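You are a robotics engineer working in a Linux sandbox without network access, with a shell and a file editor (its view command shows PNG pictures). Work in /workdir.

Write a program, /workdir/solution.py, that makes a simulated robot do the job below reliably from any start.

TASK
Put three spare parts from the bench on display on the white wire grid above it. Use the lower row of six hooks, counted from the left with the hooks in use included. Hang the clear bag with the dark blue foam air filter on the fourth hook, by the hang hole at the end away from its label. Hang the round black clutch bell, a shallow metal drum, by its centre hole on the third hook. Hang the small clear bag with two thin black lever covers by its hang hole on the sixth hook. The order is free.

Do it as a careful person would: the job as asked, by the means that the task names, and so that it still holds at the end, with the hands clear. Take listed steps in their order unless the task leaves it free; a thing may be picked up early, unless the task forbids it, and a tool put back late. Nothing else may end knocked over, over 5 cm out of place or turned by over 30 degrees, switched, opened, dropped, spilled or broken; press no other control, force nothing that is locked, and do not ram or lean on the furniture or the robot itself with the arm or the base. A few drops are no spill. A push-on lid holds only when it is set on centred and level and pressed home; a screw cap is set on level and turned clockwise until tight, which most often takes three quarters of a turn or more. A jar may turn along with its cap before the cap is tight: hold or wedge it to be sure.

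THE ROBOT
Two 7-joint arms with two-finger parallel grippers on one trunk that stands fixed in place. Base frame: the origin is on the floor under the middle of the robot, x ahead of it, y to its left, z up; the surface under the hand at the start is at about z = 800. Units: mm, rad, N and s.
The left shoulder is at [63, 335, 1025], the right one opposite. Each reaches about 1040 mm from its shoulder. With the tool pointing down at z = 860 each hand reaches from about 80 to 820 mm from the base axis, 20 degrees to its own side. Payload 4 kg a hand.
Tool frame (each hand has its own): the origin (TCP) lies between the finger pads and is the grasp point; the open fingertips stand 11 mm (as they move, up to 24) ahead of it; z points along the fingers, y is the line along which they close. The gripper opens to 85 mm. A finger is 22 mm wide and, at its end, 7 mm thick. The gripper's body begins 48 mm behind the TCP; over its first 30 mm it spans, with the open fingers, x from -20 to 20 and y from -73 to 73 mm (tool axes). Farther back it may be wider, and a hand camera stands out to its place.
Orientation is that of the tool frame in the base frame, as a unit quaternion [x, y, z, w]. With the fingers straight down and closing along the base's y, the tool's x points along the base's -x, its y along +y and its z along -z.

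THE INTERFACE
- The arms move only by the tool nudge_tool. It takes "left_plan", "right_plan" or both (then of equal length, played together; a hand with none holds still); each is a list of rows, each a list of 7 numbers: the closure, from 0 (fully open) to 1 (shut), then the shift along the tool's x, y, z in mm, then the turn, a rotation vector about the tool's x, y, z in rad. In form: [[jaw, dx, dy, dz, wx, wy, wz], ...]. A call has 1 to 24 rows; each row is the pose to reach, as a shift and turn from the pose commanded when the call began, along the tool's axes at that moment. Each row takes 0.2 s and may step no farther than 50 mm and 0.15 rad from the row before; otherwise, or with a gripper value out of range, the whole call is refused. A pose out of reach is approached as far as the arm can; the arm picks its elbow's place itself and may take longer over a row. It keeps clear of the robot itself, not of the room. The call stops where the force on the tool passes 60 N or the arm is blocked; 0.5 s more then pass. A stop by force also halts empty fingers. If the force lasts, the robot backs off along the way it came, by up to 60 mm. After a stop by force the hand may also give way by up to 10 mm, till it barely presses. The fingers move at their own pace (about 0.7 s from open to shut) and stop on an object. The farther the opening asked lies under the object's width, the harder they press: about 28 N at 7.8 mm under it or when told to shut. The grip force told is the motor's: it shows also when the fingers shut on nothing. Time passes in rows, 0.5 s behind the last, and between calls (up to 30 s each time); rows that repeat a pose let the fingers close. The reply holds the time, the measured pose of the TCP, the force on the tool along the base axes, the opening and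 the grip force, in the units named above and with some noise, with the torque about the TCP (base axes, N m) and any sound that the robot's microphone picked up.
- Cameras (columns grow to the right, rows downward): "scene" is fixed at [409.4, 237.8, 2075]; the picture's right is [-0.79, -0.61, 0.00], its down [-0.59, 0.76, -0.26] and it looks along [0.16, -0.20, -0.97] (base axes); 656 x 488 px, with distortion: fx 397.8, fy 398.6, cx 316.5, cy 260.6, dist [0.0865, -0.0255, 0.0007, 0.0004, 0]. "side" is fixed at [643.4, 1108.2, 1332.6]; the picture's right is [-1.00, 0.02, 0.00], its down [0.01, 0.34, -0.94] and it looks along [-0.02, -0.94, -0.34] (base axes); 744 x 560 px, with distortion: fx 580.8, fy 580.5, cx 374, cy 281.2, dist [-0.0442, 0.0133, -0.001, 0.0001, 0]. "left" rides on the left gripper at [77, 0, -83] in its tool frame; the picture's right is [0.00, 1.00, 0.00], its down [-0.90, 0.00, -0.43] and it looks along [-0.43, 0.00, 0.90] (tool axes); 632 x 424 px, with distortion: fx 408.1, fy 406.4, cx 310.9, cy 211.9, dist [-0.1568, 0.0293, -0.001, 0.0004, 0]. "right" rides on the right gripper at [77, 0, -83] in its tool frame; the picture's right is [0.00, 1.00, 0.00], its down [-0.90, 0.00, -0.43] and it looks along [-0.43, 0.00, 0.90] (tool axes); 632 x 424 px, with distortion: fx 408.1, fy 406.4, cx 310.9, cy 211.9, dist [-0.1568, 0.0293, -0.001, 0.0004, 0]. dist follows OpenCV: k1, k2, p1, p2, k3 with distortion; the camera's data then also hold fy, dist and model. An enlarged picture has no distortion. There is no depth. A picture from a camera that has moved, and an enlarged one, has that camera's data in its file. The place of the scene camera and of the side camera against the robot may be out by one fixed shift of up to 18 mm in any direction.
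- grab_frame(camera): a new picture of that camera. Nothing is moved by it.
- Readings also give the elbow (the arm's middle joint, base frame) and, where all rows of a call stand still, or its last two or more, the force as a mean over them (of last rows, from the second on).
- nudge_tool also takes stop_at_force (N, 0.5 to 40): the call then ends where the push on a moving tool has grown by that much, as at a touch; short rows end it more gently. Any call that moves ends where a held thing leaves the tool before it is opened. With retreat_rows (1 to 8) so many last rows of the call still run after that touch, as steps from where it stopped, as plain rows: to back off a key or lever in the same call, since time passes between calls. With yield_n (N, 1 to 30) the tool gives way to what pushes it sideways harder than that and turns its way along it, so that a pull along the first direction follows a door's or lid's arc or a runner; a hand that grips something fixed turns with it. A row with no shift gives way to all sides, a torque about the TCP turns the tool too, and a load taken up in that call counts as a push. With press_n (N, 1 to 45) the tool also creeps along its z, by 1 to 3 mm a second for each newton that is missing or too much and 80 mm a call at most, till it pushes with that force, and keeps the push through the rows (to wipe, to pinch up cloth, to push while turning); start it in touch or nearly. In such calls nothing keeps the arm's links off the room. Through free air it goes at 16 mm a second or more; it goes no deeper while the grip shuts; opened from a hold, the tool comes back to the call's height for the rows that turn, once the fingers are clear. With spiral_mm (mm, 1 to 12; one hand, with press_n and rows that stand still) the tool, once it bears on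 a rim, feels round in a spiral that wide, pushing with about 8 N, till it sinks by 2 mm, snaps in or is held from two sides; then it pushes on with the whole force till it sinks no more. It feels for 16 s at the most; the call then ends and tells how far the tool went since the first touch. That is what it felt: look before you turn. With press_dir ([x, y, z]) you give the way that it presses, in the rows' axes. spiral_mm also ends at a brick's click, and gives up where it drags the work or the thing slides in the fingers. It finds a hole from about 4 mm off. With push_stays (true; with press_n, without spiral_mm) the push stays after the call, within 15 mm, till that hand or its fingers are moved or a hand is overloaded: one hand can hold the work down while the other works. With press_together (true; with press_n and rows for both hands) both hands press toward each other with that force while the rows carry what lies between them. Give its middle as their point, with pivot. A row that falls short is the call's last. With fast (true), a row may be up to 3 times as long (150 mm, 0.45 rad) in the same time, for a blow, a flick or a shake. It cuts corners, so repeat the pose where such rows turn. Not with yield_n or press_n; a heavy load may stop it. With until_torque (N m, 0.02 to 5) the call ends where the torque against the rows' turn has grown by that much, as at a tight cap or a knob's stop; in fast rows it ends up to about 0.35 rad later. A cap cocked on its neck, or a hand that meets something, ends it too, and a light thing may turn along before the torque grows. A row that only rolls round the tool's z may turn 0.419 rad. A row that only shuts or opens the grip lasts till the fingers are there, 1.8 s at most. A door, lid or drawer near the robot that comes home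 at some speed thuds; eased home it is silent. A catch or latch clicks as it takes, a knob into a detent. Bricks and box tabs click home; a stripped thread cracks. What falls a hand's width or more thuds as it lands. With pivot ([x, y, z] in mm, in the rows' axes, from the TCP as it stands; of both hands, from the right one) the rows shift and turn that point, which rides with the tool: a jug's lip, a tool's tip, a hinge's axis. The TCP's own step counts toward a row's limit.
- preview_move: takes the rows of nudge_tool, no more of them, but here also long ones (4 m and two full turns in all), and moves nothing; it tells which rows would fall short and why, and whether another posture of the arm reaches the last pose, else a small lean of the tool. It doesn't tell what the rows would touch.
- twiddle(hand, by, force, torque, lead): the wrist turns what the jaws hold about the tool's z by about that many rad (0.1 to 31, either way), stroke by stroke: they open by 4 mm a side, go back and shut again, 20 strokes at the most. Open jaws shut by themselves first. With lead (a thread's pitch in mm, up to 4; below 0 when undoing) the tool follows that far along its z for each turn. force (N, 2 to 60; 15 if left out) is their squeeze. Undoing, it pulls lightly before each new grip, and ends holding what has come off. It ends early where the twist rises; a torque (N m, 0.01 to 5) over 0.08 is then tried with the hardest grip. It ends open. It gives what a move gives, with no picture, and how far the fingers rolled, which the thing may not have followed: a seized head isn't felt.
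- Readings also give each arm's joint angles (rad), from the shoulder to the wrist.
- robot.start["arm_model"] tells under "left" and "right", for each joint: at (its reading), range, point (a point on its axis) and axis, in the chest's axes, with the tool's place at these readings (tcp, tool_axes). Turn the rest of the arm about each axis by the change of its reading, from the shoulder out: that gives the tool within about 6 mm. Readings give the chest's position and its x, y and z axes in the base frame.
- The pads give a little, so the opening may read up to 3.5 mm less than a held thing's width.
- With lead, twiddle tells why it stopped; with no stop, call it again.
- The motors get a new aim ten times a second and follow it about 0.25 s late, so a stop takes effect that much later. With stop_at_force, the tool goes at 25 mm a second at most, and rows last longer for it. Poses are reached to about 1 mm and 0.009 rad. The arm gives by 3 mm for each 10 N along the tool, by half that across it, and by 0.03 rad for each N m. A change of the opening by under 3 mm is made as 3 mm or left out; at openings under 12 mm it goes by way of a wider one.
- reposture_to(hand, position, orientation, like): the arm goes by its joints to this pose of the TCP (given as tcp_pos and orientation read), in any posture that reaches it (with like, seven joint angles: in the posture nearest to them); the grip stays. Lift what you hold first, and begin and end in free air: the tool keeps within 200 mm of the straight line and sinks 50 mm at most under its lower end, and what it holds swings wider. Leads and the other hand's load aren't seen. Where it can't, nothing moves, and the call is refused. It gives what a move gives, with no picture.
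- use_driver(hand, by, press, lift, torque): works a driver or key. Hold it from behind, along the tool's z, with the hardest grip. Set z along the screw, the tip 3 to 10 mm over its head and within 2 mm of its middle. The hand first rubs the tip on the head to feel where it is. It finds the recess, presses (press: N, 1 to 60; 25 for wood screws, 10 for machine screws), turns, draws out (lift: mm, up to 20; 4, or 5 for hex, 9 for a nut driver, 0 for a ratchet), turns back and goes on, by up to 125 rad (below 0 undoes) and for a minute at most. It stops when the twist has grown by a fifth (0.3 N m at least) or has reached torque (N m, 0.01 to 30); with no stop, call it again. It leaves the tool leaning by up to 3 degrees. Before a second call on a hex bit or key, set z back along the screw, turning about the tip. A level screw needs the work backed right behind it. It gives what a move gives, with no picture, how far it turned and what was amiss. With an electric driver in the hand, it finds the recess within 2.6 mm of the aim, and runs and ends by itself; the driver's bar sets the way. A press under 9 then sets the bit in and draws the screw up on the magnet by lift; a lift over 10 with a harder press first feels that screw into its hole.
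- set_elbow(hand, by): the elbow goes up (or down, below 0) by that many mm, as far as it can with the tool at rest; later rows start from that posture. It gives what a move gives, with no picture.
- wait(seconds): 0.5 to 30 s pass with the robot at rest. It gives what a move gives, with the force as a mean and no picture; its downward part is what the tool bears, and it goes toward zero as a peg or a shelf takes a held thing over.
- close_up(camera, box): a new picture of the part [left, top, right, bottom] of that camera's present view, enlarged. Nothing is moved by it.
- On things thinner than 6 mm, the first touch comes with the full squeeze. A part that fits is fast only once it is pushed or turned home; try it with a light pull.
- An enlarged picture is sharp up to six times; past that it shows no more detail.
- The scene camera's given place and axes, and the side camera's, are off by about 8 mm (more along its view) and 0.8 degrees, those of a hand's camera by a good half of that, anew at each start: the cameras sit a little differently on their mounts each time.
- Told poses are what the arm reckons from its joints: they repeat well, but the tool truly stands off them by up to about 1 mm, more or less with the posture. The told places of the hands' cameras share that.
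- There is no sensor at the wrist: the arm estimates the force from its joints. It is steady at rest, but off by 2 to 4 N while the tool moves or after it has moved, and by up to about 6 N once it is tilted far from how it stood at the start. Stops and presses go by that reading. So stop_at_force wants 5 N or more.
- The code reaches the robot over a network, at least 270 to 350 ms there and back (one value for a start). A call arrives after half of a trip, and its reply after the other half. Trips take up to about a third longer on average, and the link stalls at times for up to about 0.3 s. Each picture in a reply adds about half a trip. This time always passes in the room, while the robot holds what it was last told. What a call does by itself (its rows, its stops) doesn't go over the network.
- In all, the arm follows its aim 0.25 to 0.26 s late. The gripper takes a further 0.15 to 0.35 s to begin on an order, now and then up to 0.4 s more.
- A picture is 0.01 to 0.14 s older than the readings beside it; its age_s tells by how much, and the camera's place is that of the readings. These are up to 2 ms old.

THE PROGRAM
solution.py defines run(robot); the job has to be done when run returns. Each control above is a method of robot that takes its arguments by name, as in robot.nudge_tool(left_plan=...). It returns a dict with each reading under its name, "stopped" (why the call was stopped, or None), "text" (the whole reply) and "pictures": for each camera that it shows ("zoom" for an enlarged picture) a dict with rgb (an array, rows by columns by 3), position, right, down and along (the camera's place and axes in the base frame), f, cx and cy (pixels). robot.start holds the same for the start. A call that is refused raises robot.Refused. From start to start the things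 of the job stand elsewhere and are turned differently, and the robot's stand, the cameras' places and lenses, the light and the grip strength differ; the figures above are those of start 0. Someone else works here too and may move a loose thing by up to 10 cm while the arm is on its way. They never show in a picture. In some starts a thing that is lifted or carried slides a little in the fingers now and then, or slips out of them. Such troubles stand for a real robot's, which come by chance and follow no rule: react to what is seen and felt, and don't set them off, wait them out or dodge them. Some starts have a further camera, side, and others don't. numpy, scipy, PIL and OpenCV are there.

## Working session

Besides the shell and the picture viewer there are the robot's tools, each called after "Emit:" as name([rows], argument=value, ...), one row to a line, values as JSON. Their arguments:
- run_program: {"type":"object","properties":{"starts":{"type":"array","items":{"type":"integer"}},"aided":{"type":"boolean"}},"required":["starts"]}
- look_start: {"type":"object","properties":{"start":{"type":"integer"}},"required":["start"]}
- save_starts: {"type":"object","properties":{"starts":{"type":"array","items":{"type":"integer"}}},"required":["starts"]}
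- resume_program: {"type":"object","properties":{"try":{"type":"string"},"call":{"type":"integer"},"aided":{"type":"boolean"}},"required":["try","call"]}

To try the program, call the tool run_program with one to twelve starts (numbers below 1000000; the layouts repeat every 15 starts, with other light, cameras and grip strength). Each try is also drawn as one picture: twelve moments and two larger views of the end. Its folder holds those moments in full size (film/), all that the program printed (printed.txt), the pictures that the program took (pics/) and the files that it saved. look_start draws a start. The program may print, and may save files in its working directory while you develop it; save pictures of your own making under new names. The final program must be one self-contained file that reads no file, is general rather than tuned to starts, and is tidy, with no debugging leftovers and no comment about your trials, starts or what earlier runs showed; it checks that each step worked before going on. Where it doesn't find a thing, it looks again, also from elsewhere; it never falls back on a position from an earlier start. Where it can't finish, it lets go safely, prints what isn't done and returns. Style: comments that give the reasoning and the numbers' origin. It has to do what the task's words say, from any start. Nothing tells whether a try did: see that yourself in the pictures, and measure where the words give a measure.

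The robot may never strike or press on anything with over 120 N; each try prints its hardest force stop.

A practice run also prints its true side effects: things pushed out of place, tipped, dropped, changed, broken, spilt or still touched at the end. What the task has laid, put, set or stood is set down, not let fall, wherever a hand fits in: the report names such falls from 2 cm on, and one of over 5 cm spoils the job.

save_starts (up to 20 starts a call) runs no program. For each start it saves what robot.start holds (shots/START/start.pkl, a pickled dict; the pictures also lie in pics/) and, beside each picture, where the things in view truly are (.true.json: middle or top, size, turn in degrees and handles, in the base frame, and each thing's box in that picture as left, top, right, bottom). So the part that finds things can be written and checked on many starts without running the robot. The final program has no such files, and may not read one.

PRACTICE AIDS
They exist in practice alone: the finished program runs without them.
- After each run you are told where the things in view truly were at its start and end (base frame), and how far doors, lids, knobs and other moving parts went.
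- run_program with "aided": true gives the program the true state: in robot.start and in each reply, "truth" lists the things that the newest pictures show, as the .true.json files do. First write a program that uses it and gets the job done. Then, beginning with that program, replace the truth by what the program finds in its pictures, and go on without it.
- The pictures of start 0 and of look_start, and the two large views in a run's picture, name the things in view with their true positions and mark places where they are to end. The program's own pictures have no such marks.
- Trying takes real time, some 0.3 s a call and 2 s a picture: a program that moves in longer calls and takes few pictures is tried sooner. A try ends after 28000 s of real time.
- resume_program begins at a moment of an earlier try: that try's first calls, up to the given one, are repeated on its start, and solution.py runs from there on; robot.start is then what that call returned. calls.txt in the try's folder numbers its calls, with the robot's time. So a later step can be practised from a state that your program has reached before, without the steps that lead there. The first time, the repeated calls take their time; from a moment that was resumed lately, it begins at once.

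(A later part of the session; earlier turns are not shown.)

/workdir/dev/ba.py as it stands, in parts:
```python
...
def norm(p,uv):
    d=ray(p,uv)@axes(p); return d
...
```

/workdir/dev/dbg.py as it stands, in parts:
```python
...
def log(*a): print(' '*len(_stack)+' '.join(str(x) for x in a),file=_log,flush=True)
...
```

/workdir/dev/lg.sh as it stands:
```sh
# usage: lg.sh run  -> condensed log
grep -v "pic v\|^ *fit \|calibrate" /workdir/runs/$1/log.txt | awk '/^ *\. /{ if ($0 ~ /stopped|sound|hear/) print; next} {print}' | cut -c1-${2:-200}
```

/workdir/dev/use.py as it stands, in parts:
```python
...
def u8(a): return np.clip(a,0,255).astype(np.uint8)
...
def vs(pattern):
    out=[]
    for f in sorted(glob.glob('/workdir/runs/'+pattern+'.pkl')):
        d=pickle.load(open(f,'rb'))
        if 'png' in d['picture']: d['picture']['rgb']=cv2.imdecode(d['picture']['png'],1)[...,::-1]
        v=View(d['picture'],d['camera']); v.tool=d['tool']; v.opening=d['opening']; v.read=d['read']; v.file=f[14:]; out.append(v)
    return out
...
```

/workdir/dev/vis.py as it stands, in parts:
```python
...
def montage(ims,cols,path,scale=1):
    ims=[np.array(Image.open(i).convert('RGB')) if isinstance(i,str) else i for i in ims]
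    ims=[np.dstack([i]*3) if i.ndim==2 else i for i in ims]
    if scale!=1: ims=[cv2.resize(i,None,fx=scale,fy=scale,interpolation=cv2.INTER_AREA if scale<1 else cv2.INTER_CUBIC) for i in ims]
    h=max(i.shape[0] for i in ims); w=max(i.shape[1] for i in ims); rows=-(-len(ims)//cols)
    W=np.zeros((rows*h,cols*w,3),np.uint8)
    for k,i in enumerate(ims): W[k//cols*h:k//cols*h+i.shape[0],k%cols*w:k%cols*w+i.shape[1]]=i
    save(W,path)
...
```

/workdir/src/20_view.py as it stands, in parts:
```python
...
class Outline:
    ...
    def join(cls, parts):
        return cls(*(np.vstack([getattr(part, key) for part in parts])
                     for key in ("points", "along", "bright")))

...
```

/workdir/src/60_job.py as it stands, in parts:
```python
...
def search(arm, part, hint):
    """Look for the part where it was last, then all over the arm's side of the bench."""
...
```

Emit:
run_program(starts=[2,3,4,5,7,8,9,10,11,12,13,14], aided=true)

```text
start 2: the program ran to its end; ended at 344 s after 171 calls; force stops 0; side effects: none; picture: runs/013_start2/film.png
truly, at the start (base frame, mm): air filter pack middle [625.0, 360.0, 808.0], turned -90.0 degrees; fourth lower bench hook top [1030.0, 125.0, 1130.0], turned -90.0 degrees; clutch bell middle [401.0, 407.0, 812.0], turned -115.0 degrees; third lower bench hook top [1030.0, 275.0, 1130.0], turned -90.0 degrees; lever cover pack middle [371.0, 181.0, 808.0], turned -10.0 degrees; sixth lower bench hook top [1030.0, -175.0, 1130.0], turned -90.0 degrees
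truly, at the end (base frame, mm): air filter pack middle [1013.0, 125.0, 1027.0], turned -90.0 degrees; fourth lower bench hook top [1030.0, 125.0, 1130.0], turned -90.0 degrees; clutch bell middle [1012.0, 274.0, 1123.0], turned -90.0 degrees; third lower bench hook top [1030.0, 275.0, 1130.0], turned -90.0 degrees; lever cover pack middle [1014.0, -175.0, 1065.0], turned -90.0 degrees; sixth lower bench hook top [1030.0, -175.0, 1130.0], turned -90.0 degrees; front brake pad pack middle [636.0, 506.0, 805.0], turned -87.0 degrees; blackened bulb middle [700.0, -497.0, 832.0], turned 180.0 degrees; indicator bulb middle [700.0, -462.0, 832.0], turned 180.0 degrees; indicator bulb middle [700.0, -427.0, 832.0], turned 180.0 degrees; bearing pack middle [628.0, 659.0, 806.0], turned -93.0 degrees; bulb rack middle [700.0, -480.0, 812.0], turned 180.0 degrees
truly, parts that move: degreaser spray bottle trigger turns from 0 (shut) to 20 (open) degrees: -0 at the start, -0 to -0 on the way, -0 at the end; tester power switch turns from -12 (shut) to 12 (open) degrees: -12 at the start, -12 to -12 on the way, -12 at the end; test button slides from 0 (shut) to 4 (open) mm: -0 at the start, -0 to -0 on the way, -0 at the end
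the air filter hangs on hook 4
the clutch bell: it was not in the fingers
the clutch bell hangs on hook 3
the lever covers hangs on hook 6

start 3: the program ran to its end; ended at 460 s after 235 calls; force stops 0; side effects: none; picture: runs/013_start3/film.png
truly, at the start (base frame, mm): air filter pack middle [624.0, 269.0, 808.0], turned 93.0 degrees; fourth lower bench hook top [980.0, 25.0, 1130.0], turned -90.0 degrees; clutch bell middle [305.0, 363.0, 812.0], turned 163.0 degrees; third lower bench hook top [980.0, 175.0, 1130.0], turned -90.0 degrees; lever cover pack middle [383.0, 54.0, 808.0], turned -81.0 degrees; sixth lower bench hook top [980.0, -275.0, 1130.0], turned -90.0 degrees
truly, at the end (base frame, mm): air filter pack middle [965.0, 25.0, 1027.0], turned -90.0 degrees; fourth lower bench hook top [980.0, 25.0, 1130.0], turned -90.0 degrees; clutch bell middle [936.0, 175.0, 1123.0], turned 90.0 degrees; third lower bench hook top [980.0, 175.0, 1130.0], turned -90.0 degrees; lever cover pack middle [965.0, -275.0, 1065.0], turned -90.0 degrees; sixth lower bench hook top [980.0, -275.0, 1130.0], turned -90.0 degrees; bearing pack middle [578.0, 559.0, 806.0], turned -93.0 degrees; front brake pad pack middle [586.0, 406.0, 805.0], turned -87.0 degrees; indicator bulb middle [650.0, -526.0, 832.0], turned 180.0 degrees; indicator bulb middle [650.0, -561.0, 832.0], turned 180.0 degrees; blackened bulb middle [650.0, -596.0, 832.0], turned 180.0 degrees; bulb rack middle [650.0, -580.0, 812.0], turned 180.0 degrees; stock slip pad middle [554.0, 730.0, 804.0], turned -87.0 degrees; sundries drawer middle [443.0, -382.0, 679.0], slid to 0.0 (shut 0.0, open 330.0); brakes drawer middle [443.0, 581.0, 679.0], slid to 0.0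 (shut 0.0, open 330.0)
truly, parts that move: sundries drawer slides from 0 (shut) to 330 (open) mm: 0 at the start, 0 to 0 on the way, 0 at the end; brakes drawer slides from 0 (shut) to 330 (open) mm: 0 at the start, 0 to 0 on the way, 0 at the end; degreaser spray bottle trigger turns from 0 (shut) to 20 (open) degrees: -0 at the start, -0 to -0 on the way, -0 at the end; tester power switch turns from -12 (shut) to 12 (open) degrees: -12 at the start, -12 to -12 on the way, -12 at the end; plugs drawer slides from 0 (shut) to 330 (open) mm: 0 at the start, 0 to 0 on the way, 0 at the end; test button slides from 0 (shut) to 4 (open) mm: -0 at the start, -0 to -0 on the way, -0 at the end
the air filter hangs on hook 4
the clutch bell hangs on hook 3
the lever covers: it was not in the fingers
the lever covers: it was not in the fingers
the lever covers: it was not in the fingers
the lever covers: it was not in the fingers
the lever covers hangs on hook 6

start 4: the program ran to its end; ended at 309 s after 153 calls; force stops 0; side effects: none; picture: runs/013_start4/film.png
truly, at the start (base frame, mm): air filter pack middle [517.0, 310.0, 808.0], turned -90.0 degrees; fourth lower bench hook top [980.0, 75.0, 1130.0], turned -90.0 degrees; clutch bell middle [293.0, 363.0, 812.0], turned 15.0 degrees; third lower bench hook top [980.0, 225.0, 1130.0], turned -90.0 degrees; lever cover pack middle [383.0, -109.0, 808.0], turned -11.0 degrees; sixth lower bench hook top [980.0, -225.0, 1130.0], turned -90.0 degrees
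truly, at the end (base frame, mm): air filter pack middle [964.0, 75.0, 1027.0], turned -90.0 degrees; fourth lower bench hook top [980.0, 75.0, 1130.0], turned -90.0 degrees; clutch bell middle [963.0, 225.0, 1123.0], turned 90.0 degrees; third lower bench hook top [980.0, 225.0, 1130.0], turned -90.0 degrees; lever cover pack middle [965.0, -225.0, 1065.0], turned -90.0 degrees; sixth lower bench hook top [980.0, -225.0, 1130.0], turned -90.0 degrees; front brake pad pack middle [528.0, 456.0, 805.0], turned -87.0 degrees; bearing pack middle [520.0, 609.0, 806.0], turned -93.0 degrees; indicator bulb middle [650.0, -476.0, 832.0], turned 180.0 degrees; indicator bulb middle [650.0, -511.0, 832.0], turned 180.0 degrees; blackened bulb middle [650.0, -546.0, 832.0], turned 180.0 degrees; bulb rack middle [650.0, -530.0, 812.0], turned 180.0 degrees; stock slip pad middle [496.0, 780.0, 804.0], turned -87.0 degrees
truly, parts that move: degreaser spray bottle trigger turns from 0 (shut) to 20 (open) degrees: -0 at the start, -0 to -0 on the way, -0 at the end; tester power switch turns from -12 (shut) to 12 (open) degrees: -12 at the start, -12 to -12 on the way, -12 at the end; test button slides from 0 (shut) to 4 (open) mm: -0 at the start, -0 to -0 on the way, -0 at the end; plugs drawer slides from 0 (shut) to 330 (open) mm: 0 at the start, 0 to 0 on the way, 0 at the end; brakes drawer slides from 0 (shut) to 330 (open) mm: 0 at the start, 0 to 0 on the way, 0 at the end
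the air filter hangs on hook 4
the clutch bell hangs on hook 3
the lever covers hangs on hook 6

start 5: the program ran to its end; ended at 326 s after 162 calls; force stops 0; side effects: none; picture: runs/013_start5/film.png
truly, at the start (base frame, mm): air filter pack middle [621.0, 330.0, 808.0], turned -90.0 degrees; fourth lower bench hook top [980.0, 75.0, 1130.0], turned -90.0 degrees; clutch bell middle [429.0, 431.0, 812.0], turned 124.0 degrees; third lower bench hook top [980.0, 225.0, 1130.0], turned -90.0 degrees; lever cover pack middle [400.0, -109.0, 808.0], turned -14.0 degrees; sixth lower bench hook top [980.0, -225.0, 1130.0], turned -90.0 degrees
truly, at the end (base frame, mm): air filter pack middle [964.0, 75.0, 1027.0], turned -90.0 degrees; fourth lower bench hook top [980.0, 75.0, 1130.0], turned -90.0 degrees; clutch bell middle [961.0, 224.0, 1123.0], turned 89.0 degrees; third lower bench hook top [980.0, 225.0, 1130.0], turned -90.0 degrees; lever cover pack middle [964.0, -225.0, 1065.0], turned -90.0 degrees; sixth lower bench hook top [980.0, -225.0, 1130.0], turned -90.0 degrees; indicator bulb middle [650.0, -476.0, 832.0], turned 180.0 degrees; indicator bulb middle [650.0, -511.0, 832.0], turned 180.0 degrees; blackened bulb middle [650.0, -546.0, 832.0], turned 180.0 degrees; front brake pad pack middle [632.0, 476.0, 805.0], turned -87.0 degrees; bulb rack middle [650.0, -530.0, 812.0], turned 180.0 degrees; bearing pack middle [624.0, 629.0, 806.0], turned -93.0 degrees
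truly, parts that move: degreaser spray bottle trigger turns from 0 (shut) to 20 (open) degrees: -0 at the start, -0 to -0 on the way, -0 at the end; tester power switch turns from -12 (shut) to 12 (open) degrees: -12 at the start, -12 to -12 on the way, -12 at the end; test button slides from 0 (shut) to 4 (open) mm: -0 at the start, -0 to -0 on the way, -0 at the end
the air filter hangs on hook 4
the clutch bell: it no longer lay under the hand
the clutch bell hangs on hook 3
the lever covers hangs on hook 6

start 7: the program ran to its end; ended at 350 s after 182 calls; force stops 0; side effects: none; picture: runs/013_start7/film.png
truly, at the start (base frame, mm): air filter pack middle [532.0, 310.0, 808.0], turned -90.0 degrees; fourth lower bench hook top [980.0, 75.0, 1130.0], turned -90.0 degrees; clutch bell middle [340.0, 463.0, 812.0], turned 45.0 degrees; third lower bench hook top [980.0, 225.0, 1130.0], turned -90.0 degrees; lever cover pack middle [350.0, -64.0, 808.0], turned -52.0 degrees; sixth lower bench hook top [980.0, -225.0, 1130.0], turned -90.0 degrees
truly, at the end (base frame, mm): air filter pack middle [965.0, 75.0, 1027.0], turned -90.0 degrees; fourth lower bench hook top [980.0, 75.0, 1130.0], turned -90.0 degrees; clutch bell middle [962.0, 225.0, 1123.0], turned 90.0 degrees; third lower bench hook top [980.0, 225.0, 1130.0], turned -90.0 degrees; lever cover pack middle [965.0, -225.0, 1065.0], turned -90.0 degrees; sixth lower bench hook top [980.0, -225.0, 1130.0], turned -90.0 degrees; front brake pad pack middle [543.0, 456.0, 805.0], turned -87.0 degrees; bearing pack middle [535.0, 609.0, 806.0], turned -93.0 degrees; indicator bulb middle [650.0, -476.0, 832.0], turned 180.0 degrees; indicator bulb middle [650.0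, -511.0, 832.0], turned 180.0 degrees; blackened bulb middle [650.0, -546.0, 832.0], turned 180.0 degrees; bulb rack middle [650.0, -530.0, 812.0], turned 180.0 degrees; stock slip pad middle [511.0, 780.0, 804.0], turned -87.0 degrees
truly, parts that move: degreaser spray bottle trigger turns from 0 (shut) to 20 (open) degrees: -0 at the start, -0 to -0 on the way, -0 at the end; tester power switch turns from -12 (shut) to 12 (open) degrees: -12 at the start, -12 to -12 on the way, -12 at the end; test button slides from 0 (shut) to 4 (open) mm: -0 at the start, -0 to -0 on the way, -0 at the end
the air filter: it no longer lay under the hand
the air filter: it was not in the fingers
the air filter hangs on hook 4
the clutch bell hangs on hook 3
the lever covers hangs on hook 6

start 8: the program ran to its end; ended at 320 s after 155 calls; force stops 0; side effects: none; picture: runs/013_start8/film.png
truly, at the start (base frame, mm): air filter pack middle [520.0, 360.0, 808.0], turned -90.0 degrees; fourth lower bench hook top [980.0, 125.0, 1130.0], turned -90.0 degrees; clutch bell middle [312.0, 379.0, 812.0], turned 71.0 degrees; third lower bench hook top [980.0, 275.0, 1130.0], turned -90.0 degrees; lever cover pack middle [430.0, 44.0, 808.0], turned 169.0 degrees; sixth lower bench hook top [980.0, -175.0, 1130.0], turned -90.0 degrees
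truly, at the end (base frame, mm): air filter pack middle [964.0, 125.0, 1027.0], turned -90.0 degrees; fourth lower bench hook top [980.0, 125.0, 1130.0], turned -90.0 degrees; clutch bell middle [961.0, 274.0, 1123.0], turned 90.0 degrees; third lower bench hook top [980.0, 275.0, 1130.0], turned -90.0 degrees; lever cover pack middle [964.0, -175.0, 1065.0], turned -90.0 degrees; sixth lower bench hook top [980.0, -175.0, 1130.0], turned -90.0 degrees; front brake pad pack middle [531.0, 506.0, 805.0], turned -87.0 degrees; bearing pack middle [523.0, 659.0, 806.0], turned -93.0 degrees; blackened bulb middle [650.0, -496.0, 832.0], turned 180.0 degrees; indicator bulb middle [650.0, -461.0, 832.0], turned 180.0 degrees; indicator bulb middle [650.0, -426.0, 832.0], turned 180.0 degrees; bulb rack middle [650.0, -480.0, 812.0], turned 180.0 degrees; 743 drive belt pack middle [561.0, 211.0, 811.0], turned -83.0 degrees
truly, parts that move: degreaser spray bottle trigger turns from 0 (shut) to 20 (open) degrees: -0 at the start, -0 to -0 on the way, -0 at the end; tester power switch turns from -12 (shut) to 12 (open) degrees: -12 at the start, -12 to -12 on the way, -12 at the end; test button slides from 0 (shut) to 4 (open) mm: -0 at the start, -0 to -0 on the way, -0 at the end
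the air filter hangs on hook 4
the clutch bell hangs on hook 3
the lever covers hangs on hook 6

start 9: the program ran to its end; ended at 319 s after 153 calls; force stops 0; side effects: none; picture: runs/013_start9/film.png
truly, at the start (base frame, mm): air filter pack middle [526.0, 260.0, 808.0], turned -90.0 degrees; fourth lower bench hook top [980.0, 25.0, 1130.0], turned -90.0 degrees; clutch bell middle [380.0, 32.0, 812.0], turned 164.0 degrees; third lower bench hook top [980.0, 175.0, 1130.0], turned -90.0 degrees; lever cover pack middle [316.0, -174.0, 808.0], turned 169.0 degrees; sixth lower bench hook top [980.0, -275.0, 1130.0], turned -90.0 degrees; 743 drive belt pack middle [567.0, 111.0, 811.0], turned -83.0 degrees
truly, at the end (base frame, mm): air filter pack middle [965.0, 25.0, 1027.0], turned -90.0 degrees; fourth lower bench hook top [980.0, 25.0, 1130.0], turned -90.0 degrees; clutch bell middle [961.0, 175.0, 1123.0], turned 90.0 degrees; third lower bench hook top [980.0, 175.0, 1130.0], turned -90.0 degrees; lever cover pack middle [965.0, -275.0, 1065.0], turned -90.0 degrees; sixth lower bench hook top [980.0, -275.0, 1130.0], turned -90.0 degrees; bearing pack middle [529.0, 559.0, 806.0], turned -93.0 degrees; front brake pad pack middle [537.0, 406.0, 805.0], turned -87.0 degrees; indicator bulb middle [650.0, -526.0, 832.0], turned 180.0 degrees; indicator bulb middle [650.0, -561.0, 832.0], turned 180.0 degrees; blackened bulb middle [650.0, -596.0, 832.0], turned 180.0 degrees; bulb rack middle [650.0, -580.0, 812.0], turned 180.0 degrees; sundries drawer middle [443.0, -382.0, 679.0], slid to 0.0 (shut 0.0, open 330.0)
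truly, parts that move: sundries drawer slides from 0 (shut) to 330 (open) mm: 0 at the start, 0 to 0 on the way, 0 at the end; degreaser spray bottle trigger turns from 0 (shut) to 20 (open) degrees: -0 at the start, -0 to -0 on the way, -0 at the end; tester power switch turns from -12 (shut) to 12 (open) degrees: -12 at the start, -12 to -12 on the way, -12 at the end; plugs drawer slides from 0 (shut) to 330 (open) mm: 0 at the start, 0 to 0 on the way, 0 at the end; test button slides from 0 (shut) to 4 (open) mm: -0 at the start, -0 to -0 on the way, -0 at the end
the air filter hangs on hook 4
the clutch bell hangs on hook 3
the lever covers hangs on hook 6

start 10: the program ran to its end; ended at 345 s after 162 calls; force stops 0; side effects: none; picture: runs/013_start10/film.png
truly, at the start (base frame, mm): air filter pack middle [521.0, 260.0, 808.0], turned -90.0 degrees; fourth lower bench hook top [980.0, 25.0, 1130.0], turned -90.0 degrees; clutch bell middle [329.0, 297.0, 812.0], turned -92.0 degrees; third lower bench hook top [980.0, 175.0, 1130.0], turned -90.0 degrees; lever cover pack middle [297.0, -284.0, 808.0], turned -13.0 degrees; sixth lower bench hook top [980.0, -275.0, 1130.0], turned -90.0 degrees; 743 drive belt pack middle [562.0, 111.0, 811.0], turned -83.0 degrees
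truly, at the end (base frame, mm): air filter pack middle [964.0, 25.0, 1027.0], turned -90.0 degrees; fourth lower bench hook top [980.0, 25.0, 1130.0], turned -90.0 degrees; clutch bell middle [961.0, 175.0, 1123.0], turned -90.0 degrees; third lower bench hook top [980.0, 175.0, 1130.0], turned -90.0 degrees; lever cover pack middle [964.0, -275.0, 1065.0], turned -90.0 degrees; sixth lower bench hook top [980.0, -275.0, 1130.0], turned -90.0 degrees; bearing pack middle [524.0, 559.0, 806.0], turned -93.0 degrees; front brake pad pack middle [532.0, 406.0, 805.0], turned -87.0 degrees; indicator bulb middle [650.0, -526.0, 832.0], turned 180.0 degrees; indicator bulb middle [650.0, -561.0, 832.0], turned 180.0 degrees; blackened bulb middle [650.0, -596.0, 832.0], turned 180.0 degrees; stock slip pad middle [500.0, 730.0, 804.0], turned -87.0 degrees; bulb rack middle [650.0, -580.0, 812.0], turned 180.0 degrees; sundries drawer middle [443.0, -382.0, 679.0], slid to 0.0 (shut 0.0, open 330.0)
truly, parts that move: sundries drawer slides from 0 (shut) to 330 (open) mm: 0 at the start, 0 to 0 on the way, 0 at the end; degreaser spray bottle trigger turns from 0 (shut) to 20 (open) degrees: -0 at the start, -0 to -0 on the way, -0 at the end; tester power switch turns from -12 (shut) to 12 (open) degrees: -12 at the start, -12 to -12 on the way, -12 at the end; test button slides from 0 (shut) to 4 (open) mm: -0 at the start, -0 to -0 on the way, -0 at the end
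the air filter: it no longer lay under the hand
the air filter hangs on hook 4
the clutch bell hangs on hook 3
the lever covers hangs on hook 6

start 11: the program ran to its end; ended at 332 s after 164 calls; force stops 0; side effects: none; picture: runs/013_start11/film.png
truly, at the start (base frame, mm): air filter pack middle [524.0, 310.0, 808.0], turned -90.0 degrees; fourth lower bench hook top [980.0, 75.0, 1130.0], turned -90.0 degrees; clutch bell middle [317.0, 320.0, 812.0], turned -47.0 degrees; third lower bench hook top [980.0, 225.0, 1130.0], turned -90.0 degrees; lever cover pack middle [353.0, 116.0, 808.0], turned -33.0 degrees; sixth lower bench hook top [980.0, -225.0, 1130.0], turned -90.0 degrees
truly, at the end (base frame, mm): air filter pack middle [964.0, 75.0, 1027.0], turned -90.0 degrees; fourth lower bench hook top [980.0, 75.0, 1130.0], turned -90.0 degrees; clutch bell middle [962.0, 225.0, 1123.0], turned -90.0 degrees; third lower bench hook top [980.0, 225.0, 1130.0], turned -90.0 degrees; lever cover pack middle [964.0, -225.0, 1065.0], turned -91.0 degrees; sixth lower bench hook top [980.0, -225.0, 1130.0], turned -90.0 degrees; front brake pad pack middle [535.0, 456.0, 805.0], turned -87.0 degrees; bearing pack middle [527.0, 609.0, 806.0], turned -93.0 degrees; indicator bulb middle [650.0, -476.0, 832.0], turned 180.0 degrees; indicator bulb middle [650.0, -511.0, 832.0], turned 180.0 degrees; blackened bulb middle [650.0, -546.0, 832.0], turned 180.0 degrees; bulb rack middle [650.0, -530.0, 812.0], turned 180.0 degrees; stock slip pad middle [503.0, 780.0, 804.0], turned -87.0 degrees
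truly, parts that move: degreaser spray bottle trigger turns from 0 (shut) to 20 (open) degrees: -0 at the start, -0 to -0 on the way, -0 at the end; tester power switch turns from -12 (shut) to 12 (open) degrees: -12 at the start, -12 to -12 on the way, -12 at the end; test button slides from 0 (shut) to 4 (open) mm: -0 at the start, -0 to -0 on the way, -0 at the end
the air filter hangs on hook 4
the clutch bell: it no longer lay under the hand
the clutch bell hangs on hook 3
the lever covers hangs on hook 6

start 12: the program ran to its end; ended at 342 s after 167 calls; force stops 0; side effects: none; picture: runs/013_start12/film.png
truly, at the start (base frame, mm): air filter pack middle [531.0, 360.0, 808.0], turned -90.0 degrees; fourth lower bench hook top [980.0, 125.0, 1130.0], turned -90.0 degrees; clutch bell middle [379.0, 152.0, 812.0], turned -83.0 degrees; third lower bench hook top [980.0, 275.0, 1130.0], turned -90.0 degrees; lever cover pack middle [436.0, -46.0, 808.0], turned -15.0 degrees; sixth lower bench hook top [980.0, -175.0, 1130.0], turned -90.0 degrees; 743 drive belt pack middle [572.0, 211.0, 811.0], turned -83.0 degrees
truly, at the end (base frame, mm): air filter pack middle [965.0, 125.0, 1027.0], turned -90.0 degrees; fourth lower bench hook top [980.0, 125.0, 1130.0], turned -90.0 degrees; clutch bell middle [960.0, 274.0, 1123.0], turned -90.0 degrees; third lower bench hook top [980.0, 275.0, 1130.0], turned -90.0 degrees; lever cover pack middle [965.0, -175.0, 1065.0], turned -90.0 degrees; sixth lower bench hook top [980.0, -175.0, 1130.0], turned -90.0 degrees; front brake pad pack middle [542.0, 506.0, 805.0], turned -87.0 degrees; bearing pack middle [534.0, 659.0, 806.0], turned -93.0 degrees; blackened bulb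 middle [650.0, -496.0, 832.0], turned 180.0 degrees; indicator bulb middle [650.0, -461.0, 832.0], turned 180.0 degrees; indicator bulb middle [650.0, -426.0, 832.0], turned 180.0 degrees; bulb rack middle [650.0, -480.0, 812.0], turned 180.0 degrees; 743 drive belt pack middle [572.0, 211.0, 811.0], turned -83.0 degrees
truly, parts that move: degreaser spray bottle trigger turns from 0 (shut) to 20 (open) degrees: -0 at the start, -0 to -0 on the way, -0 at the end; tester power switch turns from -12 (shut) to 12 (open) degrees: -12 at the start, -12 to -12 on the way, -12 at the end; test button slides from 0 (shut) to 4 (open) mm: -0 at the start, -0 to -0 on the way, -0 at the end; plugs drawer slides from 0 (shut) to 330 (open) mm: 0 at the start, 0 to 0 on the way, 0 at the end
the air filter hangs on hook 4
the clutch bell: it no longer lay under the hand
the clutch bell hangs on hook 3
the lever covers hangs on hook 6

start 13: the program ran to its end; ended at 312 s after 153 calls; force stops 0; side effects: none; picture: runs/013_start13/film.png
truly, at the start (base frame, mm): air filter pack middle [583.0, 310.0, 808.0], turned -90.0 degrees; fourth lower bench hook top [980.0, 75.0, 1130.0], turned -90.0 degrees; clutch bell middle [312.0, 451.0, 812.0], turned 71.0 degrees; third lower bench hook top [980.0, 225.0, 1130.0], turned -90.0 degrees; lever cover pack middle [356.0, -67.0, 808.0], turned -15.0 degrees; sixth lower bench hook top [980.0, -225.0, 1130.0], turned -90.0 degrees
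truly, at the end (base frame, mm): air filter pack middle [965.0, 75.0, 1027.0], turned -90.0 degrees; fourth lower bench hook top [980.0, 75.0, 1130.0], turned -90.0 degrees; clutch bell middle [961.0, 225.0, 1123.0], turned 90.0 degrees; third lower bench hook top [980.0, 225.0, 1130.0], turned -90.0 degrees; lever cover pack middle [965.0, -225.0, 1065.0], turned -90.0 degrees; sixth lower bench hook top [980.0, -225.0, 1130.0], turned -90.0 degrees; front brake pad pack middle [594.0, 456.0, 805.0], turned -87.0 degrees; bearing pack middle [586.0, 609.0, 806.0], turned -93.0 degrees; indicator bulb middle [650.0, -476.0, 832.0], turned 180.0 degrees; indicator bulb middle [650.0, -511.0, 832.0], turned 180.0 degrees; blackened bulb middle [650.0, -546.0, 832.0], turned 180.0 degrees; bulb rack middle [650.0, -530.0, 812.0], turned 180.0 degrees
truly, parts that move: degreaser spray bottle trigger turns from 0 (shut) to 20 (open) degrees: -0 at the start, -0 to -0 on the way, -0 at the end; tester power switch turns from -12 (shut) to 12 (open) degrees: -12 at the start, -12 to -12 on the way, -12 at the end; test button slides from 0 (shut) to 4 (open) mm: -0 at the start, -0 to -0 on the way, -0 at the end
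the air filter hangs on hook 4
the clutch bell hangs on hook 3
the lever covers hangs on hook 6

start 14: the program ran to its end; ended at 348 s after 162 calls; force stops 0; side effects: none; picture: runs/013_start14/film.png
truly, at the start (base frame, mm): air filter pack middle [523.0, 310.0, 808.0], turned -90.0 degrees; fourth lower bench hook top [980.0, 75.0, 1130.0], turned -90.0 degrees; clutch bell middle [308.0, 345.0, 812.0], turned -110.0 degrees; third lower bench hook top [980.0, 225.0, 1130.0], turned -90.0 degrees; lever cover pack middle [434.0, -38.0, 808.0], turned 109.0 degrees; sixth lower bench hook top [980.0, -225.0, 1130.0], turned -90.0 degrees; 743 drive belt pack middle [564.0, 161.0, 811.0], turned -83.0 degrees
truly, at the end (base frame, mm): air filter pack middle [965.0, 75.0, 1027.0], turned -90.0 degrees; fourth lower bench hook top [980.0, 75.0, 1130.0], turned -90.0 degrees; clutch bell middle [961.0, 225.0, 1123.0], turned -90.0 degrees; third lower bench hook top [980.0, 225.0, 1130.0], turned -90.0 degrees; lever cover pack middle [965.0, -225.0, 1065.0], turned -90.0 degrees; sixth lower bench hook top [980.0, -225.0, 1130.0], turned -90.0 degrees; front brake pad pack middle [534.0, 456.0, 805.0], turned -87.0 degrees; indicator bulb middle [650.0, -476.0, 832.0], turned 180.0 degrees; indicator bulb middle [650.0, -511.0, 832.0], turned 180.0 degrees; blackened bulb middle [650.0, -546.0, 832.0], turned 180.0 degrees; bulb rack middle [650.0, -530.0, 812.0], turned 180.0 degrees
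truly, parts that move: degreaser spray bottle trigger turns from 0 (shut) to 20 (open) degrees: -0 at the start, -0 to -0 on the way, -0 at the end; tester power switch turns from -12 (shut) to 12 (open) degrees: -12 at the start, -12 to -12 on the way, -12 at the end; test button slides from 0 (shut) to 4 (open) mm: -0 at the start, -0 to -0 on the way, -0 at the end
the air filter: it no longer lay under the hand
the air filter hangs on hook 4
the clutch bell hangs on hook 3
the lever covers hangs on hook 6
```

```bash
cd /workdir && sh dev/lg.sh 013_start3 175 | grep -v "= spot\|= search\|still_there\|hover_over\|changed by as\|find_row\|survey_row" | sed 's/ cpu .*//; s/q [-0-9. ]*stopped/stopped/' | tail -n +12
```

```text
= display None TRUE [965.0, 25.0, 1027.0] yaw 0.0 tilt 90
 = measure_hook [ 930.1  174.8 1128. ] 
  . l t 209.3 [305.5 362.7 819.5] e [0.2 0.2 5.7] F [-0.7, 1.7, 2.5] w 42.4 stopped in row 4 (left hand): the force on the tool changed
 = pick [-0.3  0.1 15. ][179.9   0.2  -0.2] TRUE [305.0, 363.0, 887.0] yaw 254.0 tilt 0
  = see_in_hand [-0.5 -0.  15.5] hole [-0.5 -0.  18.5] turn [ 0.   0.  -0.1] TRUE in hand [-1.   0.3 15.5] tilt 65
   = see_in_hand [-6.1 -0.  19.1] hole [-6.  -0.  22.1] turn [ 0.  -1.3 -0.1] TRUE in hand [-6.6  0.8 18.2] tilt 65
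   = see_in_hand [-6.1 -0.  19.2] hole [-6.  -0.  22.2] turn [-0.  -1.3 -0.1] TRUE in hand [-6.3  0.7 18.6] tilt 64
   = see_in_hand [-6.1 -0.1 19.2] hole [-6.  -0.1 22.2] turn [ 0.1 -1.3 -0.1] TRUE in hand [-7.2  0.7 18.5] tilt 64
   = wire_in_hole (1.51, 20.3) TRUE [926.0, 174.0, 1131.0] yaw 238.0 tilt 64
  = thread ([ 930.1  174.8 1128. ], [-6.1 -0.1 19.2][-179.9   -0.2    2.1]) TRUE [926.0, 174.0, 1131.0] yaw 238.0 tilt 64
 = hang None TRUE [960.0, 175.0, 1123.0] yaw 181.0 tilt 90
  = wire_in_hole (1.45, 22.1) TRUE [936.0, 175.0, 1123.0] yaw 180.0 tilt 90
 = hangs True TRUE [936.0, 175.0, 1123.0] yaw 180.0 tilt 90
= display None TRUE [936.0, 175.0, 1123.0] yaw 180.0 tilt 90
 = measure_hook [ 930.3 -273.9 1128.5] 
  . r t 303.3 [383.   54.7 822.4] e [0.2 0.4 6.9] F [0.0, -0.3, 3.2] w 52.4 stopped in row 4 (right hand): the force on the tool changed
 = pick [-0.1  0.1 23.9][179.7   0.1  -0.4] TRUE [383.0, 54.0, 882.0] yaw 9.0 tilt 0
  . r t 312.2 [ 741.3 -273.9 1155.2] e [-169.5  180.6 -222. ] F [0.1, 1.6, -1.2] w 10.4 stopped (right hand): the held thing left the to
   EXC see_in_hand Trouble('it was not in the fingers')
  EXC hang Trouble('it was not in the fingers')
 = let_go None TRUE [586.0, -111.0, 818.0] yaw -6.0 tilt 5
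 = pick [-0.2  1.8 19. ][175.9   0.6  -5.9] TRUE [587.0, -112.0, 885.0] yaw -6.0 tilt 2
  . r t 340.1 [ 741.3 -273.9 1155.2] e [-149.2  124.4 -253.1] F [2.3, 0.3, 0.1] w 20.0 stopped (right hand): the held thing left the too
   EXC see_in_hand Trouble('it was not in the fingers')
  EXC hang Trouble('it was not in the fingers')
 = let_go None TRUE [600.0, -160.0, 816.0] yaw -6.0 tilt 5
  . r t 359.6 [ 600.  -159.4  830.8] e [0.6 0.6 4.3] F [1.7, 0.5, 2.0] w 52.4 stopped in row 4 (right hand): the force on the tool chang
 = pick [-0.  -0.4 20.8][-178.4    0.3   -4. ] TRUE [601.0, -159.0, 888.0] yaw -6.0 tilt 1
  . r t 368.1 [ 741.3 -273.9 1155.2] e [-123.1    5.3 -253.9] F [1.1, -0.6, -0.1] w 17.6 stopped (right hand): the held thing left the t
   EXC see_in_hand Trouble('it was not in the fingers')
  EXC hang Trouble('it was not in the fingers')
 = let_go None TRUE [627.0, -262.0, 813.0] yaw -14.0 tilt 1
  . r t 388.6 [ 627.2 -261.9  827.4] e [0.4 0.6 6.3] F [0.7, 0.5, 3.1] w 52.4 stopped in row 4 (right hand): the force on the tool chang
 = pick [-0.6 -1.1 23. ][179.3  -0.3  -0. ] TRUE [626.0, -263.0, 886.0] yaw -14.0 tilt 0
  . r t 397.1 [ 741.3 -273.9 1155.2] e [-118.   -65.8 -256.2] F [1.0, -0.7, -0.4] w 23.6 stopped (right hand): the held thing left the 
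   EXC see_in_hand Trouble('it was not in the fingers')
  EXC hang Trouble('it was not in the fingers')
 = let_go None TRUE [650.0, -345.0, 808.0] yaw -22.0 tilt 0
  . r t 417.9 [ 649.9 -344.2  822.2] e [0.5 0.1 7.2] F [1.3, 0.8, 2.1] w 52.4 stopped in row 4 (right hand): the force on the tool chang
 = pick [-0.5  0.2 24. ][179.7   0.1  -0.5] TRUE [650.0, -345.0, 883.0] yaw -22.0 tilt 0
  = see_in_hand [-3.8 -0.1 26.6] hole [56.8 -0.1 27.5] turn [-0.2  0.9  0. ] TRUE in hand [-2.9  1.1 26. ] tilt 64
   = see_in_hand [-3.8 -0.1 26.7] hole [56.8 -0.1 27.6] turn [-0.   0.9  0. ] TRUE in hand [-3.2  1.5 26.2] tilt 65
   = see_in_hand [-3.8 -0.1 26.6] hole [56.8 -0.1 27.6] turn [-0.   0.9  0. ] TRUE in hand [-3.3  1.3 26.4] tilt 65
   = wire_in_hole (0.445, 12.6) TRUE [904.0, -276.0, 1075.0] yaw 0.0 tilt 65
  = thread ([ 930.3 -273.9 1128.5], [-3.8 -0.1 26.6][180.   -0.1   1.4]) TRUE [904.0, -276.0, 1075.0] yaw 0.0 tilt 65
 = hang None TRUE [962.0, -276.0, 1065.0] yaw 0.0 tilt 88
  = wire_in_hole (3.9, 45.4) TRUE [965.0, -275.0, 1065.0] yaw 0.0 tilt 90
 = hangs True TRUE [965.0, -275.0, 1065.0] yaw 0.0 tilt 90
= display None TRUE [965.0, -275.0, 1065.0] yaw 0.0 tilt 90
```

```bash
cd /workdir && for s in 2 7; do echo start $s; grep -B4 -A3 "left the tool" runs/013_start$s/log.txt | sed 's/ cpu .*//; s/q [-0-9. ]*stopped/stopped/' | cut -c1-170; grep "let_go" runs/013_start$s/log.txt; done
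```

```text
start 2
   fit Bell [402.2 407.3 812.2][-0.1 -0.  -0. ] share 0.98 moved [ 0.2 -0.1 -0.3][ 0.1 -0.  -0. ]
  = still_there [402.2 407.3 812.2][-0.1 -0.  -0. ] TRUE [401.0, 407.0, 812.0] yaw -25.0 tilt 0
  . l t 189.3 [401.8 407.2 827.7] e [ 0.1  0.4 -0.3] F [0.9, -1.2, -1.1] w 42.5 q -0.38 0.46 -0.20 2.13 0.17 0.56 0.05  
  . l t 191.1 [401.8 407.2 827.7] e [ 0.1  0.4 -0.3] F [0.9, -1.3, -0.1] w 22.1 q -0.38 0.46 -0.20 2.13 0.17 0.56 0.05  
  . l t 192.7 [401.8 407.2 902.7] e [ 0.1  0.2 -0.2] F [1.9, -1.7, -1.7] w 0.0 stopped in row 4 (left hand): the held thing left the tool; the commanded p 
  EXC pick Trouble('it was not in the fingers')
  . l t 194.1 [401.9 407.4 902.5] e [0.  0.1 0. ] F [1.8, -1.8, -2.0] w 0.0 q -0.42 0.31 -0.25 2.03 0.10 0.82 0.11  
  . l t 195.9 [401.9 407.4 902.5] e [0.  0.1 0. ] F [1.9, -1.8, -1.9] w 42.0 q -0.42 0.31 -0.25 2.03 0.10 0.82 0.11  
 = let_go None TRUE [401.0, 408.0, 812.0] yaw -24.0 tilt 0 cpu 0.0
start 7
   fit Filter [464.5 310.9 808.7][0.1 0.2 1. ] share 0.92 moved [-0.7 -0.   0.7][-0.2  0.2 -0. ]
  = still_there [464.5 310.9 808.7][0.1 0.2 1. ] TRUE [465.0, 311.0, 808.0] yaw 1.0 tilt 0
  . l t 122.0 [492.3 311.5 821.2] e [ 0.1  0.  -0.3] F [-0.1, 0.8, 0.6] w 85.1 q 0.03 0.59 -0.01 1.87 0.01 0.68 -0.06  
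  . l t 124.1 [492.3 311.5 821.2] e [ 0.6 -0.2  1.3] F [1.3, 0.9, 2.2] w 79.9 q 0.04 0.59 -0.01 1.87 0.01 0.68 -0.07  
  . l t 125.9 [492.3 311.5 896.2] e [-0.5 -0.6 -0.6] F [-0.3, 1.4, -0.1] w 36.3 stopped in row 4 (left hand): the held thing left the tool; the commanded p ['heard: thud'
  EXC pick Trouble('it was not in the fingers')
  . l t 127.1 [491.8 310.9 895.6] e [0.1 0.  0.2] F [0.5, 1.5, 0.1] w 0.0 q 0.04 0.46 -0.01 1.78 0.01 0.90 -0.07  
  . l t 129.3 [491.8 310.9 895.6] e [0.1 0.  0.2] F [0.5, 1.5, 0.1] w 85.1 q 0.04 0.46 -0.01 1.78 0.01 0.90 -0.07  
 = let_go None TRUE [465.0, 311.0, 808.0] yaw 1.0 tilt 0 cpu 0.0
 = let_go None TRUE [476.0, 309.0, 808.0] yaw 3.0 tilt 0 cpu 0.0
```

```bash
cd /workdir && awk '/Bell_see_in_hand/{f=1} /Covers_measure/{f=0} f' runs/013_start3/log.txt | tail -14 | cut -c1-170; python3 - <<'E'
exec(open('/workdir/dev/use.py').read())
v=vs('013_start3/v*Bell_hangs')+vs('013_start3/v*Bell_see_in_hand')[-1:]+vs('013_start3/v*Covers_still_there')[2:8:2]+vs('013_start3/v*Covers_hangs')
montage([u8(x.rgb) for x in v],3,'/tmp/m.png',0.7)
print([x.file for x in v])
for t in v[0].read['truth']+v[-1].read['truth']:
    if t['name'].startswith(('lever','air','clutch')): print(t)
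E
```

```text
  . l t 240.5 [ 942.5  174.8 1131.2] e [-0.5 -0.3  1.2] F [-0.1, -2.9, -0.4] w 21.2 q -0.12 1.03 -0.90 1.19 2.58 0.76 -1.94  
  . l t 242.3 [ 942.5  174.8 1131.2] e [ 0.2  0.  -1.1] F [-2.0, -3.3, -0.6] w 51.2 q -0.12 1.03 -0.90 1.18 2.56 0.76 -1.93  
 = hang None TRUE [960.0, 175.0, 1123.0] yaw 181.0 tilt 90 cpu 0.4
 . l t 244.0 [ 912.6  174.8 1133.5] e [0.3 0.8 0.3] F [2.1, -3.9, -2.2] w 51.2 q -0.15 0.98 -0.92 1.31 2.58 0.83 -1.98  
  . l t 245.9 [ 781.6  174.8 1146.8] e [-0.4  0.6 -0.1] F [-1.4, -2.6, -1.9] w 52.0 q -0.26 0.66 -1.03 1.52 1.82 0.80 -1.55  
  . l t 247.7 [ 781.6  174.8 1146.8] e [-0.2  0.3 -0.6] F [-1.7, -2.8, -2.1] w 84.8 q -0.26 0.66 -1.03 1.52 1.81 0.80 -1.55  
  pic v043_Bell_hangs
  fit Bell [ 930.8  174.7 1126.5][  0.8 -91.1   0.8] share 0.82 moved [ 5.  -0.1 10.3][ 1.  -1.1  0. ]
  = wire_in_hole (1.45, 22.1) TRUE [936.0, 175.0, 1123.0] yaw 180.0 tilt 90 cpu 0.0
 = hangs True TRUE [936.0, 175.0, 1123.0] yaw 180.0 tilt 90 cpu 0.1
= display None TRUE [936.0, 175.0, 1123.0] yaw 180.0 tilt 90 cpu 1.5
. l t 254.9 [ 380.  480. 1100.] e [-0.5  0.4 -0.7] F [0.1, 1.2, 1.5] w 84.8 q -0.77 0.11 -0.37 1.57 0.04 1.46 0.39  
  . r t 261.4 [ 751.  -274.5 1156.7] e [ 0.5 -0.2  0. ] F [-2.1, 3.1, -2.9] w 85.2 q -0.60 0.57 -1.15 1.68 1.80 0.63 -1.50  
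  . r t 263.6 [ 811.7 -194.5 1144.9] e [ 0.2 -1.1  0.4] F [-1.0, 1.1, -3.8] w 85.2 q -0.30 0.73 -1.07 1.44 1.82 0.79 -1.45  
['013_start3/v043_Bell_hangs.pkl', '013_start3/v042_Bell_see_in_hand.pkl', '013_start3/v063_Covers_still_there.pkl', '013_start3/v070_Covers_still_there.pkl', '013_start3/v077_Covers_still_there.pkl', '013_start3/v089_Covers_hangs.pkl']
{'name': 'air filter pack', 'centre': [965.0, 25.0, 1027.0], 'size': [118.0, 220.0, 17.0], 'yaw': -90.0, 'tilt': 90, 'foot_top_z': [917.0, 1138.0]}
{'name': 'clutch bell', 'centre': [936.0, 175.0, 1123.0], 'size': [88.0, 87.0, 24.0], 'yaw': 90.0, 'tilt': 90, 'foot_top_z': [1075.0, 1171.0]}
{'name': 'lever cover pack', 'centre': [383.0, 54.0, 808.0], 'size': [100.0, 145.0, 16.0], 'yaw': -81.0, 'tilt': 0, 'foot_top_z': [800.0, 816.0]}
{'name': 'air filter pack', 'centre': [965.0, 25.0, 1027.0], 'size': [118.0, 220.0, 17.0], 'yaw': -90.0, 'tilt': 90, 'foot_top_z': [917.0, 1138.0]}
{'name': 'clutch bell', 'centre': [936.0, 175.0, 1123.0], 'size': [88.0, 87.0, 24.0], 'yaw': 90.0, 'tilt': 90, 'foot_top_z': [1075.0, 1171.0]}
{'name': 'lever cover pack', 'centre': [965.0, -275.0, 1065.0], 'size': [100.0, 145.0, 16.0], 'yaw': -90.0, 'tilt': 90, 'foot_top_z': [992.0, 1138.0]}
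```

View /tmp/m.png

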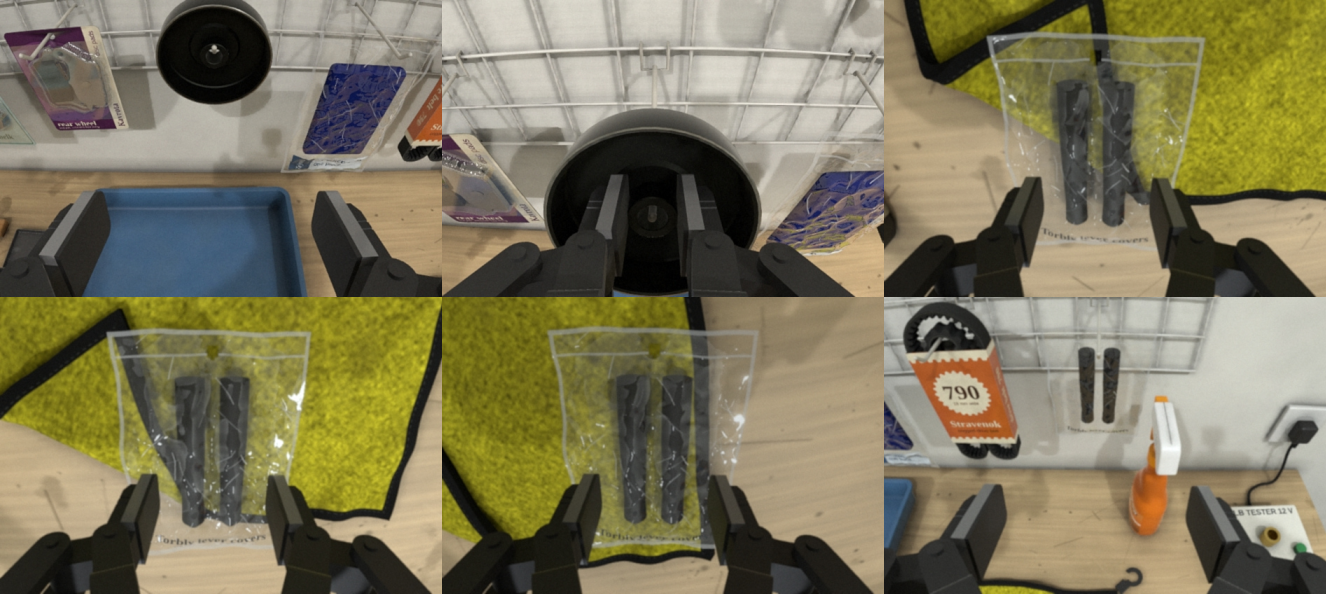

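```bash
cd /workdir && cat > dev/stats.py <<'E'
import re,sys,glob,numpy as np
np.set_printoptions(linewidth=220,suppress=True,precision=1)
for pat in sys.argv[1:]:
  for d in sorted(glob.glob(f'/workdir/runs/{pat}'),key=lambda s:int(s.split('start')[1])):
    out=[];part=None;cur=None;fit=None
    for l in open(d+'/log.txt'):
        m=re.search(r'pic v\d+_(\w+?)_(\w+)',l)
        if m:
            if m[1]!=part and m[1] in('Filter','Bell','Covers'): part=m[1]; cur=dict(n=part[0],holes=[],thr=[],exc=[],ms=1,q6=9,F=0); out.append(cur)
        if not cur: continue
        m=re.search(r'fit (\w+) .*share (\S+)',l)
        if m:
            fit=float(m[2]) if m[1]=='Hook' or fit is None else max(fit,float(m[2]))
            if m[1]=='Hook': cur.setdefault('hook',[]).append(fit)
        if ' pic ' in l: fit=None
        if re.search(r'= (see_in_hand|still_there|hangs True|spot \[)',l) and fit is not None: cur['ms']=min(cur['ms'],fit)
        m=re.search(r'= see_in_hand \[(.*?)\]',l)
        if m:
            h=np.array(m[1].split(),float)[[0,2]]
            if not cur['holes'] or np.abs(h-cur['holes'][-1]).max()>1: cur['holes'].append(h)
        m=re.search(r'^   = wire_in_hole \((\S+), (\S+)\)',l)
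        if m: cur['thr'].append(f'{float(m[1]):.1f}/{float(m[2]):.0f}')
        m=re.search(r'F \[(.*?)\] w \S+ q ((?:\S+ ){7})',l)
        if m: cur['q6']=min(cur['q6'],abs(float(m[2].split()[5]))); cur['F']=max(cur['F'],np.linalg.norm(np.array(m[1].split(','),float)))
        if 'left the tool' in l: m=re.search(r'\[(.*?)\] e \[(.*?)\]',l); cur['exc'].append('DROP'+str((np.array(m[1].split(),float)+np.array(m[2].split(),float)).round()))
        elif 'stopped' in l and float(re.search(r't \S+ \[(.*?)\]',l)[1].split()[2])>900: cur['exc'].append('STOP'+re.search(r'e (\[.*?\])',l)[1])
        if 'EXC still' in l: cur['exc'].append('moved')
    print(d.split('/')[-1][4:],' | '.join(f"{c['n']} h{','.join(map(str,c.get('hook',[])))} s{c['ms']} q{c['q6']} F{c['F']:.0f} {''.join(map(str,c['holes']))} {' '.join(c['thr'])} {' '.join(c['exc'])}".replace('  ',' ') for c in out))
E
python3 dev/stats.py '012_*' '013_*'
```

```text
start0 F h0.73 s0.87 q0.58 F4 [-28.2 13.9] 0.2/14 DROP[611. 302. 920.] moved | B h0.91 s0.88 q0.48 F5 [ 0.5 16.5] 1.5/20 DROP[331. 458. 895.] | C h0.78 s0.73 q0.58 F3 [-0.1 23.5][-3.1 25.6] 1.8/13 
start1 F h0.74 s0.86 q0.58 F4 [-28.9 13.8] 0.2/13 moved | B h0.97 s0.75 q0.42 F6 [-0.5 15.6] 1.4/22  | C h0.83 s0.73 q0.58 F4 [-0.5 23.7] 0.9/13 
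start6 F h0.82 s0.87 q0.56 F5 [-28.2 13.9] 0.3/13  | B h0.91 s0.74 q0.62 F6 [-0.4 15.2] 1.6/20  | C h0.9 s0.77 q0.54 F6 [ 0.3 23.8] 0.3/13 
start2 F h0.95 s0.89 q0.53 F5 [-28.  13.8] 0.6/14  | B h0.93 s0.82 q0.54 F6 [-0.4 15.2] 1.4/21 DROP[402. 407. 902.] | C h0.98 s0.64 q0.65 F7 [-0.1 23.7] 0.7/13 
start3 F h0.98 s0.83 q0.65 F5 [-27.5 15.4] 1.1/13  | B h0.98 s0.71 q0.39 F5 [-0.5 15.5][-6.1 19.1] 1.5/20  | C h0.93 s0.67 q0.5 F7 [-3.8 26.6] 0.4/13 DROP[572. -93. 933.] DROP[ 592. -149. 902.] DROP[ 618. -269. 901.] DROP[ 623. -340. 899.]
start4 F h0.7 s0.89 q0.57 F5 [-27.8 13.8] 0.9/14  | B h0.85 s0.85 q0.38 F5 [-0.7 15.7] 2.5/21  | C h0.88 s0.73 q0.58 F7 [ 0. 23.6] 0.4/13 
start5 F h0.88 s0.89 q0.58 F3 [-28.3 13.9] 0.4/14  | B h0.93 s0.76 q0.6 F5 [ 0. 16.] 1.7/21 moved | C h0.97 s0.69 q0.57 F4 [-0.4 23.7] 0.9/14 
start7 F h0.96 s0.88 q0.58 F3 [-28.1 13.6][-30.5 15.1] 1.0/13 moved DROP[492. 311. 896.] | B h0.9 s0.8 q0.49 F6 [-0.2 15.8] 1.7/20  | C h0.9 s0.62 q0.57 F5 [-0.5 23.4] 0.3/14 
start8 F h0.73 s0.9 q0.5 F4 [-28.  13.7] 0.7/13  | B h0.97 s0.69 q0.41 F5 [-0.8 15. ] 1.7/21  | C h0.73 s0.64 q0.64 F6 [-0.3 23.7] 0.6/13 
start9 F h0.68 s0.89 q0.66 F5 [-28.6 13.7] 0.6/13  | B h0.85 s0.91 q0.62 F5 [-0.2 15.6] 1.6/21  | C h0.87 s0.63 q0.49 F7 [ 0.5 23.5] 0.3/13 
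start10 F h0.97 s0.78 q0.65 F5 [-28.6 14. ] 0.8/13 moved | B h0.96 s0.61 q0.45 F6 [ 0.1 16.6] 1.8/20  | C h0.92 s0.68 q0.41 F5 [-1.1 23.2] 0.3/14 
start11 F h0.99 s0.89 q0.58 F6 [-31.3 17.4] 0.3/13  | B h0.68 s0.7 q0.46 F7 [-0.5 16.3] 1.9/21 moved | C h0.82 s0.75 q0.58 F5 [-6.4 28.2] 0.2/14 
start12 F h0.98 s0.9 q0.5 F8 [-28.  13.9][-37.  20.1] 0.2/13  | B h0.76 s0.6 q0.54 F9 [-1.5 15.3][-2.9 15.9] 1.1/21 moved | C h0.78 s0.73 q0.65 F5 [-2.5 25.8] 0.3/13 
start13 F h0.97 s0.88 q0.57 F5 [-28.9 13.8] 0.6/13  | B h0.87 s0.83 q0.44 F4 [-1.7 15.8] 1.5/20  | C h0.94 s0.67 q0.57 F6 [-0.2 23.4] 0.4/13 
start14 F h0.93 s0.9 q0.57 F5 [-28.4 13.8] 0.9/13 moved | B h0.97 s0.7 q0.39 F5 [ 0.1 15.8] 1.1/20  | C h0.97 s0.71 q0.58 F2 [-0.4 24. ] 0.3/13 
```

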